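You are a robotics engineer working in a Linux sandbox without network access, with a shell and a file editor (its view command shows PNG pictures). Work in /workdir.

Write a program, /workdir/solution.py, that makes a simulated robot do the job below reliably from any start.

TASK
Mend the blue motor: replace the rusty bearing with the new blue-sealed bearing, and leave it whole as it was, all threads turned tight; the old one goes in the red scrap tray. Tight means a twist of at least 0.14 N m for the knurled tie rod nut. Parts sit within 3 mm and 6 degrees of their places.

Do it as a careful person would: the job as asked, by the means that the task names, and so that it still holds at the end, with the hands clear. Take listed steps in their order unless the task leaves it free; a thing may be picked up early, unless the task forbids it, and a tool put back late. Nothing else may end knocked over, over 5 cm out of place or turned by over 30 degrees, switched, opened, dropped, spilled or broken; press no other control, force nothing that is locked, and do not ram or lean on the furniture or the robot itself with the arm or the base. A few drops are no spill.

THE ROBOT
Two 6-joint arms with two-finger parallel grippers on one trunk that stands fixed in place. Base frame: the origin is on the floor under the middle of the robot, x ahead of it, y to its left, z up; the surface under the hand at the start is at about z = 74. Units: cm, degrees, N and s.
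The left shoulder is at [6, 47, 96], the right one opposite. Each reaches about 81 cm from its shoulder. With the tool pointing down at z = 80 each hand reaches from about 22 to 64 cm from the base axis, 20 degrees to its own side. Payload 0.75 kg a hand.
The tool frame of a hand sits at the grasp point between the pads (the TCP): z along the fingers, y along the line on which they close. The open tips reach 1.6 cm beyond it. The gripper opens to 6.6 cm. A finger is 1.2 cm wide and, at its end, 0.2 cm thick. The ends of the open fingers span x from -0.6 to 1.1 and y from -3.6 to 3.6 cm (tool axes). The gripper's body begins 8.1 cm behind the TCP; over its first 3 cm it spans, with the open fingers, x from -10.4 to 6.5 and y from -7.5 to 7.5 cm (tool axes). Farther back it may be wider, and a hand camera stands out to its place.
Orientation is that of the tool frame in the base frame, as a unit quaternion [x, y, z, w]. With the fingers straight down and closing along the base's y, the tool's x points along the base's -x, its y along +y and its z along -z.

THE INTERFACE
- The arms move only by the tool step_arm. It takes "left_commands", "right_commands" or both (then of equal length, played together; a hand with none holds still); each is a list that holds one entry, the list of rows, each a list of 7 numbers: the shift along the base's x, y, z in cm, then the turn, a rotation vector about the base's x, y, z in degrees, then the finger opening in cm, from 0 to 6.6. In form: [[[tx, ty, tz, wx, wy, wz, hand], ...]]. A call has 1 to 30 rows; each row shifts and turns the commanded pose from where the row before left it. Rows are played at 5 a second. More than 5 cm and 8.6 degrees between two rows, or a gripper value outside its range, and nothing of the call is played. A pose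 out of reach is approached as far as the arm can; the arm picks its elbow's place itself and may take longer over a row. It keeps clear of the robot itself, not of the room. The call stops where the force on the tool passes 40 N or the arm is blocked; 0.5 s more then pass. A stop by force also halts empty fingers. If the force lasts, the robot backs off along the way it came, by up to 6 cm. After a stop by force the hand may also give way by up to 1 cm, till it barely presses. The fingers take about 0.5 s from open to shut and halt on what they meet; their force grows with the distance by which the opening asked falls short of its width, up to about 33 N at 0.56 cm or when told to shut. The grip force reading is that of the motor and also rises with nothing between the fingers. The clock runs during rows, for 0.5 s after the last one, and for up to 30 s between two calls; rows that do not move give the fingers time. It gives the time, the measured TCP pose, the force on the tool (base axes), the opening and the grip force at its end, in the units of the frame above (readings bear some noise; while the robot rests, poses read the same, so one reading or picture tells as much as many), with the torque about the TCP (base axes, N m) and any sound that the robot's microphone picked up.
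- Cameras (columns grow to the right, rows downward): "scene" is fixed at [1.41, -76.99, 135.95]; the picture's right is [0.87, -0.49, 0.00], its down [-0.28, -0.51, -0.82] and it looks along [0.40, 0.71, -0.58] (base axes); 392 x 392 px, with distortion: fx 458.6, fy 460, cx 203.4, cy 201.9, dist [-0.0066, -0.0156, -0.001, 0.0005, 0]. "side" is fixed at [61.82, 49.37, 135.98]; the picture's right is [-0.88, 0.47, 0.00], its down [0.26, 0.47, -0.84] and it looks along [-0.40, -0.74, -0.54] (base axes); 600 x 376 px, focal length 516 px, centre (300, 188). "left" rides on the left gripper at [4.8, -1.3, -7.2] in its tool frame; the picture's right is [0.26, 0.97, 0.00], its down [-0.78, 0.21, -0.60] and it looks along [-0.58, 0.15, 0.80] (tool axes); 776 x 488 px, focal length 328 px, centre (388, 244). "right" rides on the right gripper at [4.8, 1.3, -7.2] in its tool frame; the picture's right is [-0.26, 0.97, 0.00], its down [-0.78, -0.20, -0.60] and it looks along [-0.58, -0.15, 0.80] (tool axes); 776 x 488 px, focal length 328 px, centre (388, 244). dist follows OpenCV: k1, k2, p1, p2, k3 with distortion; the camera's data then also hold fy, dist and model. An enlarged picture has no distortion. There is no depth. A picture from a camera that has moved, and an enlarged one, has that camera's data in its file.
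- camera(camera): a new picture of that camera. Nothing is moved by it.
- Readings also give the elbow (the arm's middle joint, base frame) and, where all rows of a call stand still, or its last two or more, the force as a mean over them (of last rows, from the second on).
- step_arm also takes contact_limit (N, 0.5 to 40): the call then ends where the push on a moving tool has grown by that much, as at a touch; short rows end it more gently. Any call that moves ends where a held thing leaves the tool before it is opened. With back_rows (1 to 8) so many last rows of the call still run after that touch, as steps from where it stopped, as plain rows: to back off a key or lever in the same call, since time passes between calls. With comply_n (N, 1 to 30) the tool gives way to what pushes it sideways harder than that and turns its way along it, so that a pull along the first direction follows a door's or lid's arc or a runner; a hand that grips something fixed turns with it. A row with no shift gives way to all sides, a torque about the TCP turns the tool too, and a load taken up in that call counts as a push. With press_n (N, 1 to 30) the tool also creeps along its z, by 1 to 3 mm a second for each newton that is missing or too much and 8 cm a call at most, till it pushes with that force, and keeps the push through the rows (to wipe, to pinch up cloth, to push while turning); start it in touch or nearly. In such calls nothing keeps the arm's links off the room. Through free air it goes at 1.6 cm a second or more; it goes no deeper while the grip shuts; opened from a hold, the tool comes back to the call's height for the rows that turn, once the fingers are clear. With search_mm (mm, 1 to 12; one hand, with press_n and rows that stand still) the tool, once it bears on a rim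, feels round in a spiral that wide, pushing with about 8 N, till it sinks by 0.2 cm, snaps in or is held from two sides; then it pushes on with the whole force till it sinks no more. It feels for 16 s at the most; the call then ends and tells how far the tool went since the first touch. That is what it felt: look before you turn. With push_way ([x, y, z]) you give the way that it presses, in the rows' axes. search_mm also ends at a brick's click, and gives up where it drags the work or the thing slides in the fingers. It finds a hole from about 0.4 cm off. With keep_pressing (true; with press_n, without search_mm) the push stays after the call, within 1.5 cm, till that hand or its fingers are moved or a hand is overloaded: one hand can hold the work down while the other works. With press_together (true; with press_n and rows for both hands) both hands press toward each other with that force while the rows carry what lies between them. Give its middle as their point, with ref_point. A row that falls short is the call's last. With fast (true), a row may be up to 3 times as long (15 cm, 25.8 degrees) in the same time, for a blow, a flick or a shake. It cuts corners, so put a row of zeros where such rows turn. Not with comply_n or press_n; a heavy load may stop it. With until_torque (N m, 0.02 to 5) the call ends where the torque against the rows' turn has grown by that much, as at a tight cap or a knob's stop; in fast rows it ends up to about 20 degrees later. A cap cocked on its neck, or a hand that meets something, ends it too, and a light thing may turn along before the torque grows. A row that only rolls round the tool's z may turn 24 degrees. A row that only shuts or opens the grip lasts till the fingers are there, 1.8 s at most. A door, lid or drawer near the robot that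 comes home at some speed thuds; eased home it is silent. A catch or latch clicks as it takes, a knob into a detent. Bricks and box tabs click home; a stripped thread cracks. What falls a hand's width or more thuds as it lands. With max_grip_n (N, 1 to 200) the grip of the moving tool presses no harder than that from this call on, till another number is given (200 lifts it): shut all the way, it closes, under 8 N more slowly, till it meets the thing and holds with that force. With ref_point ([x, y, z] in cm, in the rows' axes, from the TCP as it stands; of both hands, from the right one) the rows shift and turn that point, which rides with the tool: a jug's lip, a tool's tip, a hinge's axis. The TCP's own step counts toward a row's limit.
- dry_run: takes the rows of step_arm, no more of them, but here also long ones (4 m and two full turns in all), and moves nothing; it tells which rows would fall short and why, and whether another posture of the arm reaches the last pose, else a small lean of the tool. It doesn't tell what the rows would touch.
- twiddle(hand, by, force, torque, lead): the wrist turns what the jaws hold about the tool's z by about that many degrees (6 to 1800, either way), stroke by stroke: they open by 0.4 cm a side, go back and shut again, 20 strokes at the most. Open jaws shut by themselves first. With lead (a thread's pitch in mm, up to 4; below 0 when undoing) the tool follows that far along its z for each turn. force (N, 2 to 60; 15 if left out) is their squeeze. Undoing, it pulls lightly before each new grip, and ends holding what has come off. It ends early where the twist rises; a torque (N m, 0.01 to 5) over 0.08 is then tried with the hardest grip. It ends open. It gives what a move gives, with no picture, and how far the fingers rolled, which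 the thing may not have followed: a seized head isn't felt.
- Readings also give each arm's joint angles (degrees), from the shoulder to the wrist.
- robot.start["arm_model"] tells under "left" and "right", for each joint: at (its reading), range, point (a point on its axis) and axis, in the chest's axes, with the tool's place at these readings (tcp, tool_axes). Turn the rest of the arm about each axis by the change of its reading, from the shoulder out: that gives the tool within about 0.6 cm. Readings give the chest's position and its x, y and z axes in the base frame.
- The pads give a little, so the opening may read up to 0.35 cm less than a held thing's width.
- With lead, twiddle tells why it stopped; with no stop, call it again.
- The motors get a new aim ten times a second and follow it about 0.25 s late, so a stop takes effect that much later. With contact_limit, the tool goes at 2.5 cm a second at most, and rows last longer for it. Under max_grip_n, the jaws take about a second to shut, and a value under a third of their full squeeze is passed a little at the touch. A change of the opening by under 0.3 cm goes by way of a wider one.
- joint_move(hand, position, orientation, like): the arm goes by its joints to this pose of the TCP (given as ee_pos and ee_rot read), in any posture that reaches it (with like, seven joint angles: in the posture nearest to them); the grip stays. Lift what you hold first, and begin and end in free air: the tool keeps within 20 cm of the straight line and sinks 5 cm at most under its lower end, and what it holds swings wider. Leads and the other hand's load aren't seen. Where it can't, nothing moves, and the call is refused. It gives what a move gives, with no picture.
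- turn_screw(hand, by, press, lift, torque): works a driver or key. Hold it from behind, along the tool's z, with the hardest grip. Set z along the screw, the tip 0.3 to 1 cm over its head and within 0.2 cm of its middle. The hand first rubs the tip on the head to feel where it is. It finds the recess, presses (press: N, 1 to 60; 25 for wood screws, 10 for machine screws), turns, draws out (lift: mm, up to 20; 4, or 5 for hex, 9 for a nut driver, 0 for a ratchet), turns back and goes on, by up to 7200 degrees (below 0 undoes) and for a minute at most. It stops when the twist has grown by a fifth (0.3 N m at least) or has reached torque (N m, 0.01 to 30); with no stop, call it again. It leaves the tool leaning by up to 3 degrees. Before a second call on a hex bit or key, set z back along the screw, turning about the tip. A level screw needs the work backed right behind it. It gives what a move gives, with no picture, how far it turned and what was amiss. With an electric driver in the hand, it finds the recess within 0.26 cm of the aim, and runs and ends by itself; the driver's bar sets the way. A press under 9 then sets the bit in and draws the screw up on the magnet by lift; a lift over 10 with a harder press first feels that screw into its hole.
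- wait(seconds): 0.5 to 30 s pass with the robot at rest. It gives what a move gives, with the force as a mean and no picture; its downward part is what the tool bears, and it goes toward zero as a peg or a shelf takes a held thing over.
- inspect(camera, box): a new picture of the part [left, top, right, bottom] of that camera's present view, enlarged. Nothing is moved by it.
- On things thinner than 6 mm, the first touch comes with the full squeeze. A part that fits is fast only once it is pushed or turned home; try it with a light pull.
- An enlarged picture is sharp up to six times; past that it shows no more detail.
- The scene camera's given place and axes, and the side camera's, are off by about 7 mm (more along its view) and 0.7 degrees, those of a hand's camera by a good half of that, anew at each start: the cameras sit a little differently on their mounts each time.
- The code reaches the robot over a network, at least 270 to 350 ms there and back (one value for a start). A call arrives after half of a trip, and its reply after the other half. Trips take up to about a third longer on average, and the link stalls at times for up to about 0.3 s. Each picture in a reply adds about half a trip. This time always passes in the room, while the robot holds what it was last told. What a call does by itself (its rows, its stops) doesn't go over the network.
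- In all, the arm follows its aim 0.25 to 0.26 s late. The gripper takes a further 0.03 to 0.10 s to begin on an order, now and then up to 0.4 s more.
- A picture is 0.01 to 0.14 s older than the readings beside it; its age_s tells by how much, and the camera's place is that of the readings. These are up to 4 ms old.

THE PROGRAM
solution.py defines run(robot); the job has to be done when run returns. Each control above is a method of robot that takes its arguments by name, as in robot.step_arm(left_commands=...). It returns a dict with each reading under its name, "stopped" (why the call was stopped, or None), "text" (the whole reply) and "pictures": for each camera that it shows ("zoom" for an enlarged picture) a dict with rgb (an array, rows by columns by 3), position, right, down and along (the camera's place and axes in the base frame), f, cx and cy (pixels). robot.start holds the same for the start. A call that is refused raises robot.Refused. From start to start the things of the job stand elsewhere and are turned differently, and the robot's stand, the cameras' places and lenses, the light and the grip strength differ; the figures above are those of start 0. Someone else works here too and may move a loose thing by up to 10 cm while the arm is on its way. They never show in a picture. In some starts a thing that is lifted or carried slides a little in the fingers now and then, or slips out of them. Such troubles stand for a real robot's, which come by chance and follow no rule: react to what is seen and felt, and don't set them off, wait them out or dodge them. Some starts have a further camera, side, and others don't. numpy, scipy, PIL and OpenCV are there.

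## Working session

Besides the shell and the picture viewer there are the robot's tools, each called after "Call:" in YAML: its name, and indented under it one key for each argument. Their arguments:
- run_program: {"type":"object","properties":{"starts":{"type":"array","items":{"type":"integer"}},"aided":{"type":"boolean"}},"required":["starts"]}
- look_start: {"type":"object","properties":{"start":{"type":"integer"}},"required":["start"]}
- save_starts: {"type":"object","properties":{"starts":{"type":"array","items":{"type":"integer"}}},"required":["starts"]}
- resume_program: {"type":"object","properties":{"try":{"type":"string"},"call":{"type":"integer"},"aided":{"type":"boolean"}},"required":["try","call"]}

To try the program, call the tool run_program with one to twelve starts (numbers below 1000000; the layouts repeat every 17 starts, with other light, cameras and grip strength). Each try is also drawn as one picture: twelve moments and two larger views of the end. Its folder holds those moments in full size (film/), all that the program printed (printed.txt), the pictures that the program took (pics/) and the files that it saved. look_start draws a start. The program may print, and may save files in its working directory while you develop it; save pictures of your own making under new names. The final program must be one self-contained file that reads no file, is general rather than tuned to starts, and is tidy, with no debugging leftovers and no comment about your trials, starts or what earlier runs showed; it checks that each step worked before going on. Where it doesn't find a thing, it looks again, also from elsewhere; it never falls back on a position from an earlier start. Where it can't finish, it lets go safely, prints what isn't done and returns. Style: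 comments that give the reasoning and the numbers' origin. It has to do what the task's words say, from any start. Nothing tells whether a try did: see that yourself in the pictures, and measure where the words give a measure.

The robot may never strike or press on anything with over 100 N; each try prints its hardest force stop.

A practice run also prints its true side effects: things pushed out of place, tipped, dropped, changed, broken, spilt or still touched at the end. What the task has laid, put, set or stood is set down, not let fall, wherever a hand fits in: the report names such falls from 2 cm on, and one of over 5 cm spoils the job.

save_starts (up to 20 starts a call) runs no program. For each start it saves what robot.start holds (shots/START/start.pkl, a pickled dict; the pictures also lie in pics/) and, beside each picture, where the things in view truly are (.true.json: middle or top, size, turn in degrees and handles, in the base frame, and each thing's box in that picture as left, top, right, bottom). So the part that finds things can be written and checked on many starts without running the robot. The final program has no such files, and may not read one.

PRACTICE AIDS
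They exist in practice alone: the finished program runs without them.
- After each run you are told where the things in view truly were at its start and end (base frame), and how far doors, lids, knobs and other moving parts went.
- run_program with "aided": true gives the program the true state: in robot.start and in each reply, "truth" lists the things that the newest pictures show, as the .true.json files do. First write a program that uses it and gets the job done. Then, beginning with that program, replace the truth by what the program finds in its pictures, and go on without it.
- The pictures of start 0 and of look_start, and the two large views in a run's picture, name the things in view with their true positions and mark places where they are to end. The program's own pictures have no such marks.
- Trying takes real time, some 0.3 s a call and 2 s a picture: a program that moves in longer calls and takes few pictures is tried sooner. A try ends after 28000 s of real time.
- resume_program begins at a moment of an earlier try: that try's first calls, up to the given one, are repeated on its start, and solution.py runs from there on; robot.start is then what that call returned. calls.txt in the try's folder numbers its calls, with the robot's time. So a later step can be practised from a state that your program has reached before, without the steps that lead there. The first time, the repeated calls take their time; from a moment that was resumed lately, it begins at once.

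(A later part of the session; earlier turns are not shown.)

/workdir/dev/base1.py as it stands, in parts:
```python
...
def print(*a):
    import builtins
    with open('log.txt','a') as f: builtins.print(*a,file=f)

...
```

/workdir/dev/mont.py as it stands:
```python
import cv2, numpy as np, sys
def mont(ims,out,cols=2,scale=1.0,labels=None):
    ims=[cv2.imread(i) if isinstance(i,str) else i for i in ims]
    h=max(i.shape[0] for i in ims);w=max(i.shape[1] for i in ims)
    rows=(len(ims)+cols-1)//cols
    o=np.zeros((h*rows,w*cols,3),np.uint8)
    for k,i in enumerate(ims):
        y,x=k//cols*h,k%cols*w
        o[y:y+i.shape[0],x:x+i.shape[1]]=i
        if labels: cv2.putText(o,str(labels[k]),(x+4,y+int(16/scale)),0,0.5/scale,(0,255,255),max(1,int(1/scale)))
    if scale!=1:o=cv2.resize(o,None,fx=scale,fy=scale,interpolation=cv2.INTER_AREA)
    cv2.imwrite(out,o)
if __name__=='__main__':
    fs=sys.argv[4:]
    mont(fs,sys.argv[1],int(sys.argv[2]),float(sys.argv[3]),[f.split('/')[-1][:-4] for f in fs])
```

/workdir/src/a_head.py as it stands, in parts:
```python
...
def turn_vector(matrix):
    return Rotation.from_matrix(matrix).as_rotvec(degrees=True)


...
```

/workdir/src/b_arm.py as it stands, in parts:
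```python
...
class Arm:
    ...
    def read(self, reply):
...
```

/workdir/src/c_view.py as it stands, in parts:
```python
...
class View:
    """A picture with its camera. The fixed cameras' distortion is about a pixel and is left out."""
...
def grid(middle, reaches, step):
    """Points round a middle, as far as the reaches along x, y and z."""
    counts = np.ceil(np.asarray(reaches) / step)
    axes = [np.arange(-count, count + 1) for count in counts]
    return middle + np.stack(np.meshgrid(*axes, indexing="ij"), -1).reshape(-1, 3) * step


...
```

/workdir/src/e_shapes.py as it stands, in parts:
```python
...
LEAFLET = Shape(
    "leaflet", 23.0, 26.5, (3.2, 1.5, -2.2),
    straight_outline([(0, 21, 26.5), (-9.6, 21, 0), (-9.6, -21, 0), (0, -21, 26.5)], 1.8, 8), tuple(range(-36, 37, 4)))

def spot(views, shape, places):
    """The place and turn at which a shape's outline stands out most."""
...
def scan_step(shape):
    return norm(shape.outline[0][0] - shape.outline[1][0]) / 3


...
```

View /tmp/m.png

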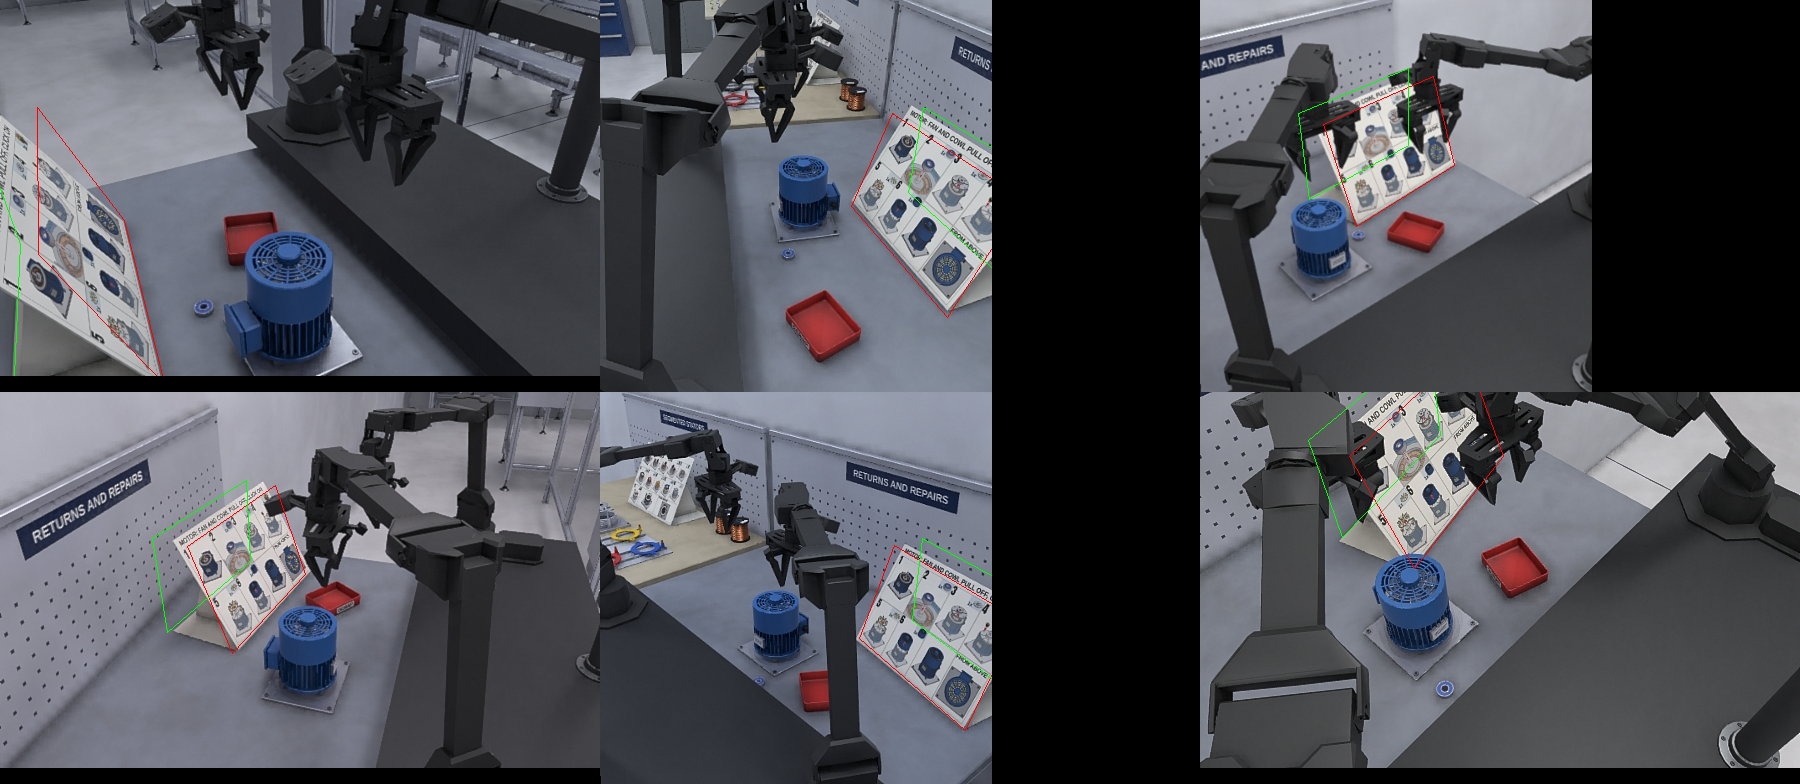

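```bash
cd /workdir && sed -i 's/straight_outline(\[(0, 21, 26.5), (-9.6, 21, 0), (-9.6, -21, 0), (0, -21, 26.5)\], 1.8, 8)/straight_outline([(5.5, 21, 26.5), (-9.4, 21, 0), (-9.4, -21, 0), (5.5, -21, 26.5)], 1.8, 8)/' src/e_shapes.py && cat > /tmp/a.py <<'E'
exec(open('/workdir/dev/lib.py').read())
import time,json
for s in range(17):
    st=pickle.load(open(f'shots/{s}/start.pkl','rb'));T={}
    for f in glob.glob(f'shots/{s}/pics/*.true.json'):
        for t in json.load(open(f))['things']: T[t['name']]=t
    o=[]
    for cams in(('scene',),('side',),('scene','side')):
      V=[View(st['pictures'][c]) for c in cams]
      for sh,n,mid,r in((LEAFLET,'leaflet',(62,0),(25,45)),):
        t=time.time();p=spot(V,sh,grid(np.array([*mid,74.]),[*r,0],scan_step(sh)))
        o.append(f"{p.place[:2].round(1)} y{turn_vector(p.rot)[2]-90:.0f} q{p.quality:.2f}")
    print(s,' | '.join(o),T.get('leaflet',{}).get('centre'),T.get('leaflet',{}).get('yaw'))
print(st['arm_model']['left'])
E
python3 /tmp/a.py; grep -h -m3 -A12 "^clock" runs/019_start2/*.txt | head -5; ls runs/019_start2; head -30 runs/019_start2/spy.txt; grep -h "left the\|heard\|stopped" runs/*/log.txt | cut -c1-420 | sort | uniq | head -20
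```

```text
0 [66.8 -4.8] y-98 q0.73 | [ 64.4 -21.6] y-94 q0.64 | [ 64.4 -21.6] y-94 q1.31 [64.3, -22.3, 87.3] -95.0
1 [ 70.4 -20.4] y-102 q0.97 | [ 72.8 -13.2] y-110 q0.63 | [ 70.4 -20.4] y-98 q1.28 None None
2 [ 68.  -10.8] y-90 q0.87 | [70.4 -8.4] y-98 q0.78 | [70.4 -8.4] y-94 q1.25 None None
3 [ 72.8 -33.6] y-90 q0.78 | [ 71.6 -34.8] y-90 q0.81 | [ 71.6 -34.8] y-90 q1.48 None None
4 [72.8 -7.2] y-82 q0.84 | [70.4 -7.2] y-82 q1.05 | [70.4 -7.2] y-82 q1.41 None None
5 [65.6 -3.6] y-78 q0.76 | [68.  -3.6] y-90 q0.93 | [65.6 -3.6] y-78 q1.55 [65.5, -3.4, 87.3] -80.0
6 [62.  -9.6] y-86 q0.79 | [63.2 -9.6] y-86 q0.90 | [63.2 -8.4] y-86 q1.42 [63.4, -10.4, 87.3] -87.0
7 [ 63.2 -16.8] y-98 q0.75 | [ 60.8 -19.2] y-98 q0.92 | [ 62. -18.] y-98 q1.42 [62.5, -17.4, 87.3] -98.0
8 [ 63.2 -15.6] y-106 q0.78 | [ 63.2 -22.8] y-102 q0.84 | [ 62.  -21.6] y-102 q1.37 [62.5, -22.9, 87.3] -101.0
9 [ 69.2 -12. ] y-86 q0.76 | [ 68. -12.] y-82 q0.99 | [ 69.2 -12. ] y-86 q1.74 None None
10 [ 65.6 -24. ] y-102 q0.98 | [ 65.6 -24. ] y-102 q0.95 | [ 65.6 -24. ] y-102 q1.93 None None
11 [ 64.4 -24. ] y-110 q0.61 | [ 62.  -25.2] y-106 q0.97 | [ 63.2 -25.2] y-110 q1.35 None None
12 [ 74. -18.] y-98 q0.91 | [ 72.8 -16.8] y-98 q0.88 | [ 72.8 -16.8] y-98 q1.73 None None
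13 [ 60.8 -19.2] y-82 q0.85 | [ 60.8 -21.6] y-82 q1.05 | [ 62.  -20.4] y-82 q1.76 [62.1, -20.3, 87.3] -83.0
14 [ 63.2 -12. ] y-74 q0.78 | [ 64.4 -10.8] y-74 q0.72 | [ 64.4 -10.8] y-74 q1.28 [64.2, -11.3, 87.3] -75.0
15 [ 63.2 -27.6] y-74 q0.77 | [ 65.6 -28.8] y-74 q0.87 | [ 64.4 -26.4] y-74 q1.56 None None
16 [ 66.8 -15.6] y-98 q0.70 | [62.  -2.4] y-90 q0.77 | [ 64.4 -15.6] y-78 q1.16 None None
{'at': [50.17, 6.53, 0.01, 81.23, 0.16, 93.15, 49.92], 'range': [[-175.0, 175.0], [-104.0, 70.0], [0.0, 0.0], [2.0, 178.0], [-175.0, 175.0], [-105.0, 126.0], [-175.0, 175.0]], 'point': [[6.0, 47.0, -4.8], [6.0, 47.0, 0.0], [6.0, 47.0, 0.0], [11.98, 39.84, 29.13], [24.78, 24.49, 29.91], [31.17, 16.81, 30.3], [31.05, 16.92, 19.83]], 'axis': [[0.0, 0.0, -1.0], [0.768, 0.6405, 0.0], [0.0, 0.0, 0.0], [0.768, 0.6405, 0.0], [-0.64, 0.7674, -0.039], [0.768, 0.6404, -0.0027], [0.0123, -0.0105, 0.9999]], 'slides': [False, False, False, False, False, False, False], 'tcp': [30.94, 17.02, 10.33], 'tool_axes': [[-0.9999, 0.0037, 0.0115], [0.0039, 0.9999, 0.0104], [-0.0115, 0.0105, -0.9999]]}
calls.txt
film
film.png
log.pkl
log.txt
pics
printed.txt
solution.py
spy.pkl
spy.txt
1 l t374.2 n1 [0.0, 0.0, 0.0, 0.0, 0.0, 0.0] 6.6  -> [37.34, 15.06, 91.2] F[-5.49, 5.54, -1.2] Tz0.02 w6.58 g0.1  
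2 l t375.3 n0   {'position': [37.34, 15.06, 91.2], 'orientation': [0.0079980447170708, 0.99975558963385, 0.0159960894341416, 0.012996822665240049]} -> [37.38, 15.1, 90.95] F[1.0, -1.6, 2.6] Tz0.0 w6.58 g0.0  
3 l t376.8 n3 [0.32, -0.25, 3.63, -1.66, -1.46, -0.11] 6.6  -> [37.33, 15.1, 93.03] F[-0.1, -0.3, -5.3] Tz0.02 w6.58 g0.0  
4 l t378.6 n5 [-0.38, -4.64, -1.12, 1.05, 0.82, 0.15] 3.3  -> [37.19, 10.48, 92.9] F[-5.6, 7.2, -2.1] Tz-0.03 w3.29 g0.0  
5 l t380.3 n4 [0.05, 0.14, 0.35, -0.22, -0.2, -0.04] 3.3  -> [37.2, 10.47, 92.91] F[0.12, -0.06, -0.31] Tz-0.01 w3.29 g0.1  
6 l t382.7 n8 [0.0, 0.0, 0.0, 7.4, 3.13, -179.82] 3.3  -> [37.25, 10.39, 92.93] F[0.9, -0.4, -0.9] Tz0.0 w3.29 g0.0  
7 l t384.6 n5 [-0.18, 0.1, -5.29, 0.75, 0.44, -0.18] 3.3  -> [37.12, 10.47, 88.37] F[1.3, -1.2, 3.2] Tz0.02 w3.29 g0.0  
8 l t386.1 n3 [0.1, 0.06, -1.53, -0.02, -0.06, 0.11] 3.3  -> [37.09, 10.52, 86.79] F[1.3, -1.1, 3.2] Tz0.06 w3.29 g0.0  
9 l t387.9 n4 [0.09, -0.25, 0.75, -0.87, -0.43, -0.05] 0.0  -> [37.1, 10.48, 86.72] F[-0.69, 0.96, -0.01] Tz-0.02 w2.06 g32.5  
10 l t391.2 n12 [0.0, 0.0, 0.0, -12.13, -4.29, 287.71] 0.0  -> [37.12, 10.5, 86.76] F[0.4, -0.7, -2.5] Tz0.01 w2.06 g33.2  
11 l t394.9 n14 [0.0, 0.0, 0.0, 12.13, 4.29, -287.71] 3.2  -> [37.09, 10.55, 86.79] F[2.5, -1.7, -1.1] Tz0.02 w3.23 g0.0  
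12 l t396.8 n4 [0.0, 0.03, -0.0, -0.01, 0.0, 0.46] 0.0  -> [37.05, 10.48, 86.8] F[2.11, -2.83, 0.11] Tz0.03 w2.07 g33.1  
13 l t400.1 n12 [0.0, 0.0, 0.0, -12.09, -4.33, 287.71] 0.0  -> [37.1, 10.56, 86.85] F[-0.8, 0.5, 1.0] Tz-0.08 w2.07 g33.5  
14 l t404.0 n14 [0.0, 0.0, 0.0, 12.09, 4.33, -287.71] 3.2  -> [37.11, 10.56, 86.86] F[1.4, -2.6, -1.0] Tz0.04 w3.19 g0.0  
15 l t405.8 n4 [0.02, 0.01, 0.07, -0.12, -0.12, 0.23] 0.0  -> [37.11, 10.49, 86.89] F[1.41, -2.02, 0.06] Tz-0.01 w2.03 g33.1  
16 l t409.1 n12 [0.0, 0.0, 0.0, -12.65, -3.75, 287.7] 0.0  -> [37.14, 10.49, 86.94] F[0.8, -1.3, -0.5] Tz-0.03 w2.03 g33.2  
17 l t411.2 n6 [0.17, -0.24, 1.8, -0.78, -0.82, -0.82] 0.0  -> [37.16, 10.47, 87.87] F[-0.6, 0.2, -4.8] Tz0.06 w2.03 g33.2  
18 l t413.1 n5 [-0.12, 0.15, 5.05, 0.09, -0.08, -0.14] 0.0  -> [37.13, 10.48, 92.67] F[-0.4, -1.0, -5.5] Tz0.01 w2.03 g33.5  
19 l t415.0 n5 [0.0, 0.0, 0.0, 6.44, -0.0, -107.81] 0.0  -> [37.15, 10.49, 92.97] F[1.2, -2.1, -3.7] Tz0.01 w2.02 g32.8  
20 l t416.5 n3 [-0.07, 0.09, 2.13, -0.07, -0.1, 0.29] 0.0  -> [37.11, 10.52, 94.92] F[0.7, -0.5, -4.7] Tz-0.01 w2.02 g32.6  
21 l t421.0 n18 [0.73, 36.74, -1.29, 1.85, 0.52, 0.19] 0.0  -> [37.95, 46.97, 95.03] F[5.2, 0.2, -0.1] Tz0.03 w2.02 g33.1  
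22 l t424.1 n11 [-0.01, 0.02, -18.11, 0.29, 1.14, -0.09] 0.0  -> [37.92, 46.97, 77.53] F[1.0, -0.8, 2.7] Tz0.1 w2.02 g33.0  
23 l t426.6 n8 [0.22, -0.01, -1.34, -0.01, -0.2, 0.01] 0.0  -> [37.93, 46.98, 76.19] F[-5.8, -0.6, 12.5] Tz0.09 w2.02 g33.0  
24 l t428.5 n4 [0.14, -0.05, 0.41, -0.14, -0.3, -0.12] 3.3  -> [37.94, 46.98, 76.2] F[-1.79, -0.01, -1.16] Tz0.01 w3.32 g0.1  
25 l t430.5 n6 [0.34, -0.03, 6.59, -0.1, -1.05, 0.14] 3.3  -> [37.97, 46.93, 82.15] F[-0.8, -0.3, -6.0] Tz-0.06 w3.32 g0.1  
26 l t433.2 n9 [-0.41, -0.08, 12.83, -0.21, 0.15, -0.2] 3.3  -> [37.87, 46.93, 94.9] F[0.1, -0.5, -5.0] Tz-0.01 w3.32 g0.0  
27 l t437.3 n16 [-0.99, -32.12, -0.43, -0.22, 0.84, 0.2] 5.2  -> [37.31, 15.05, 95.07] F[-6.5, 5.8, -1.1] Tz-0.07 w5.22 g0.1  
28 l t439.4 n6 [-0.16, 0.11, -7.38, 0.04, 0.6, 0.25] 5.2  -> [37.26, 14.98, 88.01] F[0.6, -0.7, 2.3] Tz0.01 w5.22 g0.1  
29 l t440.9 n3 [0.04, -0.09, 1.04, -0.82, -1.03, -0.37] 5.2  -> [37.15, 15.12, 87.86] F[6.8, -7.5, -1.2] Tz0.01 w5.22 g0.0  
30 l t442.3 n3 [0.19, -0.23, -0.09, 0.09, 0.08, -0.01] 5.2  -> [37.17, 15.09, 87.91] F[-1.9, 2.5, -1.8] Tz-0.01 w5.22 g0.0  
 go t31.8 p [ 37.04  14.66 101.62] c-m [ 0.12 -0.02  1.07] dq [ 0.03 -1.07 -0.43 -0.29 -0.16  0.05] F [0.3, -0.5, -5.6] 0.0 w 3.25 32.7  ['heard: pop']
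 go t428.0 p [37.09 15.06 89.09] c-m [-12.06  31.     5.29] dq [-41.41 -52.03  47.81  -0.56   3.48 -41.22] F [-0.1, 0.7, -5.3] -0.02 w 0.99 33.1 stopped in row 3 (left hand): the force on the tool passed its limit at 46 N (the readings are from after the stop); the commanded pose is now the mea ['stops so far: 4, the hardest at 56 N']
 go t429.8 p [36.95 15.08 89.05] c-m [-31.31  32.83 -13.04] dq [137.66   3.51  88.99  -1.84 -81.38 136.59] F [-2.0, 2.0, -4.7] -0.01 w 1.07 33.2 stopped in row 5 (left hand): the force on the tool passed its limit at 48 N (the readings are from after the stop); the commanded pose is now the mea ['stops so far: 5, the hardest at 56 N']
 go t435.1 p [34.44 15.2  86.6 ] c-m [-49.36  34.12 -22.46] dq [ 135.8    28.62   36.33 -181.87  -26.61  312.67] F [-1.4, 2.2, 2.9] 0.01 w 5.13 0.1 stopped in row 6 (left hand): the force on the tool passed its limit at 70 N (the readings are from after the stop); the commanded pose is now the mea ['stops so far: 6, the hardest at 70 N']
 go t437.1 p [34.92 14.8  86.62] c-m [-50.12  34.9  -38.72] dq [136.2   66.95  16.    -0.9  -83.7  131.4 ] F [-0.2, 0.3, 3.5] 0.05 w 5.1 0.1 stopped in row 3 (left hand): the force on the tool passed its limit at 44 N (the readings are from after the stop); the commanded pose is now the mea ['stops so far: 7, the hardest at 70 N']
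 t385.7 p [37.13 10.35 91.13] c-m [ 0.31 -0.24  3.18] dq [-0.06 -2.18 -2.63 -0.09  2.83 -0.16] F [1.4, -2.4, 3.0] 0.01 w 0.01 25.6 stopped in row 7 (left hand): the held thing left the tool; the commanded pose is now the measured one ['stops so far: 2, the hardest at 48 N']
STOP stopped in row 15 (left hand): the held thing left the tool; the commanded pose is now the measured one
back t300.8 p [39.51 19.34 88.23] c-m [-1.95 -0.38  0.6 ] dq [   2.94   -1.48    0.92   -2.09    2.52 -132.66] F [2.5, -3.3, 0.1] 0.01 w 3.24 0.9 stopped in row 9 (left hand): the force on the tool passed its limit at 57 N (the readings are from after the stop); the commanded pose is now the mea ['stops so far: 1, the hardest at 57 N']
end t1000 [37.1  10.88 86.71] F [-4.  4.  3.] Tz -0.21 w 1.99 stopped in row 13 (left hand): the torque grew by the amount asked; the commanded pose is now the measured one  [('knurled', [41.6, 24.7, 75.0], -157.0, 180), ('knurled', [37.0, 10.5, 85.6], -66.0, 0)]
lift t422.2 p [37.24 15.   88.97] c-m [ 0.25 -0.31  1.81] dq [ 0.   -1.85 -0.74  0.09  0.6  -0.07] F [1.6, -0.8, -4.7] -0.01 w 0.98 33.0 stopped in row 5 (left hand): the held thing left the tool; the commanded pose is now the measured one ['stops so far: 2, the hardest at 48 N']
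lift t425.5 p [37.19 14.98 89.1 ] c-m [ 0.3  -0.29  6.68] dq [ 0.25 -5.55 -4.63 -0.57  6.6  -0.4 ] F [2.5, -2.1, -13.3] -0.06 w 0.98 32.9 stopped in row 3 (left hand): the force on the tool passed its limit at 56 N (the readings are from after the stop); the commanded pose is now the mea ['stops so far: 3, the hardest at 56 N']
pull t351.5 p [37.27 10.16 89.  ] c-m [ 0.34 -0.27  2.44] dq [-0.07 -2.06 -1.39 -0.07  1.41  0.23] F [2.9, -4.1, 1.7] 0.02 w 0.01 24.0 stopped in row 5 (left hand): the held thing left the tool; the commanded pose is now the measured one 
pull t89.7 p [37.07 15.03 89.76] c-m [-0.18  0.17  0.41] dq [-0.12 -0.2  -0.53  0.36  1.58 -0.3 ] F [0.3, -0.9, -3.3] -0.03 w 2.23 32.6  ['heard: pop']
touch t110.0 p [31.75 33.2  76.85] c-m [-0.31  0.19 -1.37] dq [-0.21  2.87 -0.35  0.42 -1.03 -0.43] F [-2.1, 1.1, -0.1] -0.04 w 2.23 32.8 stopped in row 10 (left hand): the force on the tool changed by as much as was asked; the commanded pose now lies on the row's line, as far along as t 
touch t280.8 p [44.01 47.23 76.2 ] c-m [ 0.15 -0.13 -2.03] dq [ 0.17  3.26 -0.34 -0.21 -3.08  0.54] F [2.0, -1.2, 0.2] -0.04 w 2.02 33.5 stopped in row 9 (left hand): the force on the tool changed by as much as was asked; the commanded pose now lies on the row's line, as far along as th 
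touch t320.3 p [43.91 46.98 75.66] c-m [-2.13 -0.6  -0.44] dq [  1.43  -0.58   2.65  -1.27   0.85 -23.52] F [-0.4, -0.1, -0.2] -0.05 w 0.01 23.0 stopped in row 12 (left hand): the force on the tool changed by as much as was asked; the commanded pose now lies on the row's line, as far along as t ['stops so far: 1, the hardest at 57 N']
touch t362.3 p [38.02 46.97 75.66] c-m [-2.45 -0.6  -0.84] dq [  2.07   0.44   2.5   -2.53   0.87 -21.35] F [1.6, -0.7, 3.3] 0.05 w 0.02 26.0 stopped in row 12 (left hand): the force on the tool changed by as much as was asked; the commanded pose now lies on the row's line, as far along as t ['stops so far: 1, the hardest at 57 N']
touch t366.6 p [38.2  47.11 75.66] c-m [ 0.55  0.08 -0.27] dq [-0.32  1.1  -1.36  0.56  0.39 -0.28] F [-0.6, -0.2, 3.1] -0.05 w 0.01 24.3 stopped in row 10 (left hand): the force on the tool changed by as much as was asked; the commanded pose now lies on the row's line, as far along as t 
touch t396.8 p [38.81 47.33 75.69] c-m [ 0.29 -0.15  0.8 ] dq [-0.17 -1.38 -0.09  1.52  0.68 -1.31] F [-2.3, -0.1, 3.9] -0.02 w 0.01 25.9 stopped in row 10 (left hand): the force on the tool changed by as much as was asked; the commanded pose now lies on the row's line, as far along as t ['stops so far: 2, the hardest at 48 N']
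touch t41.6 p [44.69 32.96 82.18] c-m [ 0.16  0.02 -1.74] dq [ 0.16  2.49 -0.06 -0.88 -2.07  0.93] F [5.0, -2.8, 1.9] 0.08 w 3.25 33.0 stopped in row 8 (left hand): the force on the tool changed by as much as was asked; the commanded pose now lies on the row's line, as far along as the tool got ["stopped in row 8 (left hand): the force on the tool changed by as much as was asked; the commanded pose now lies on the ro
```

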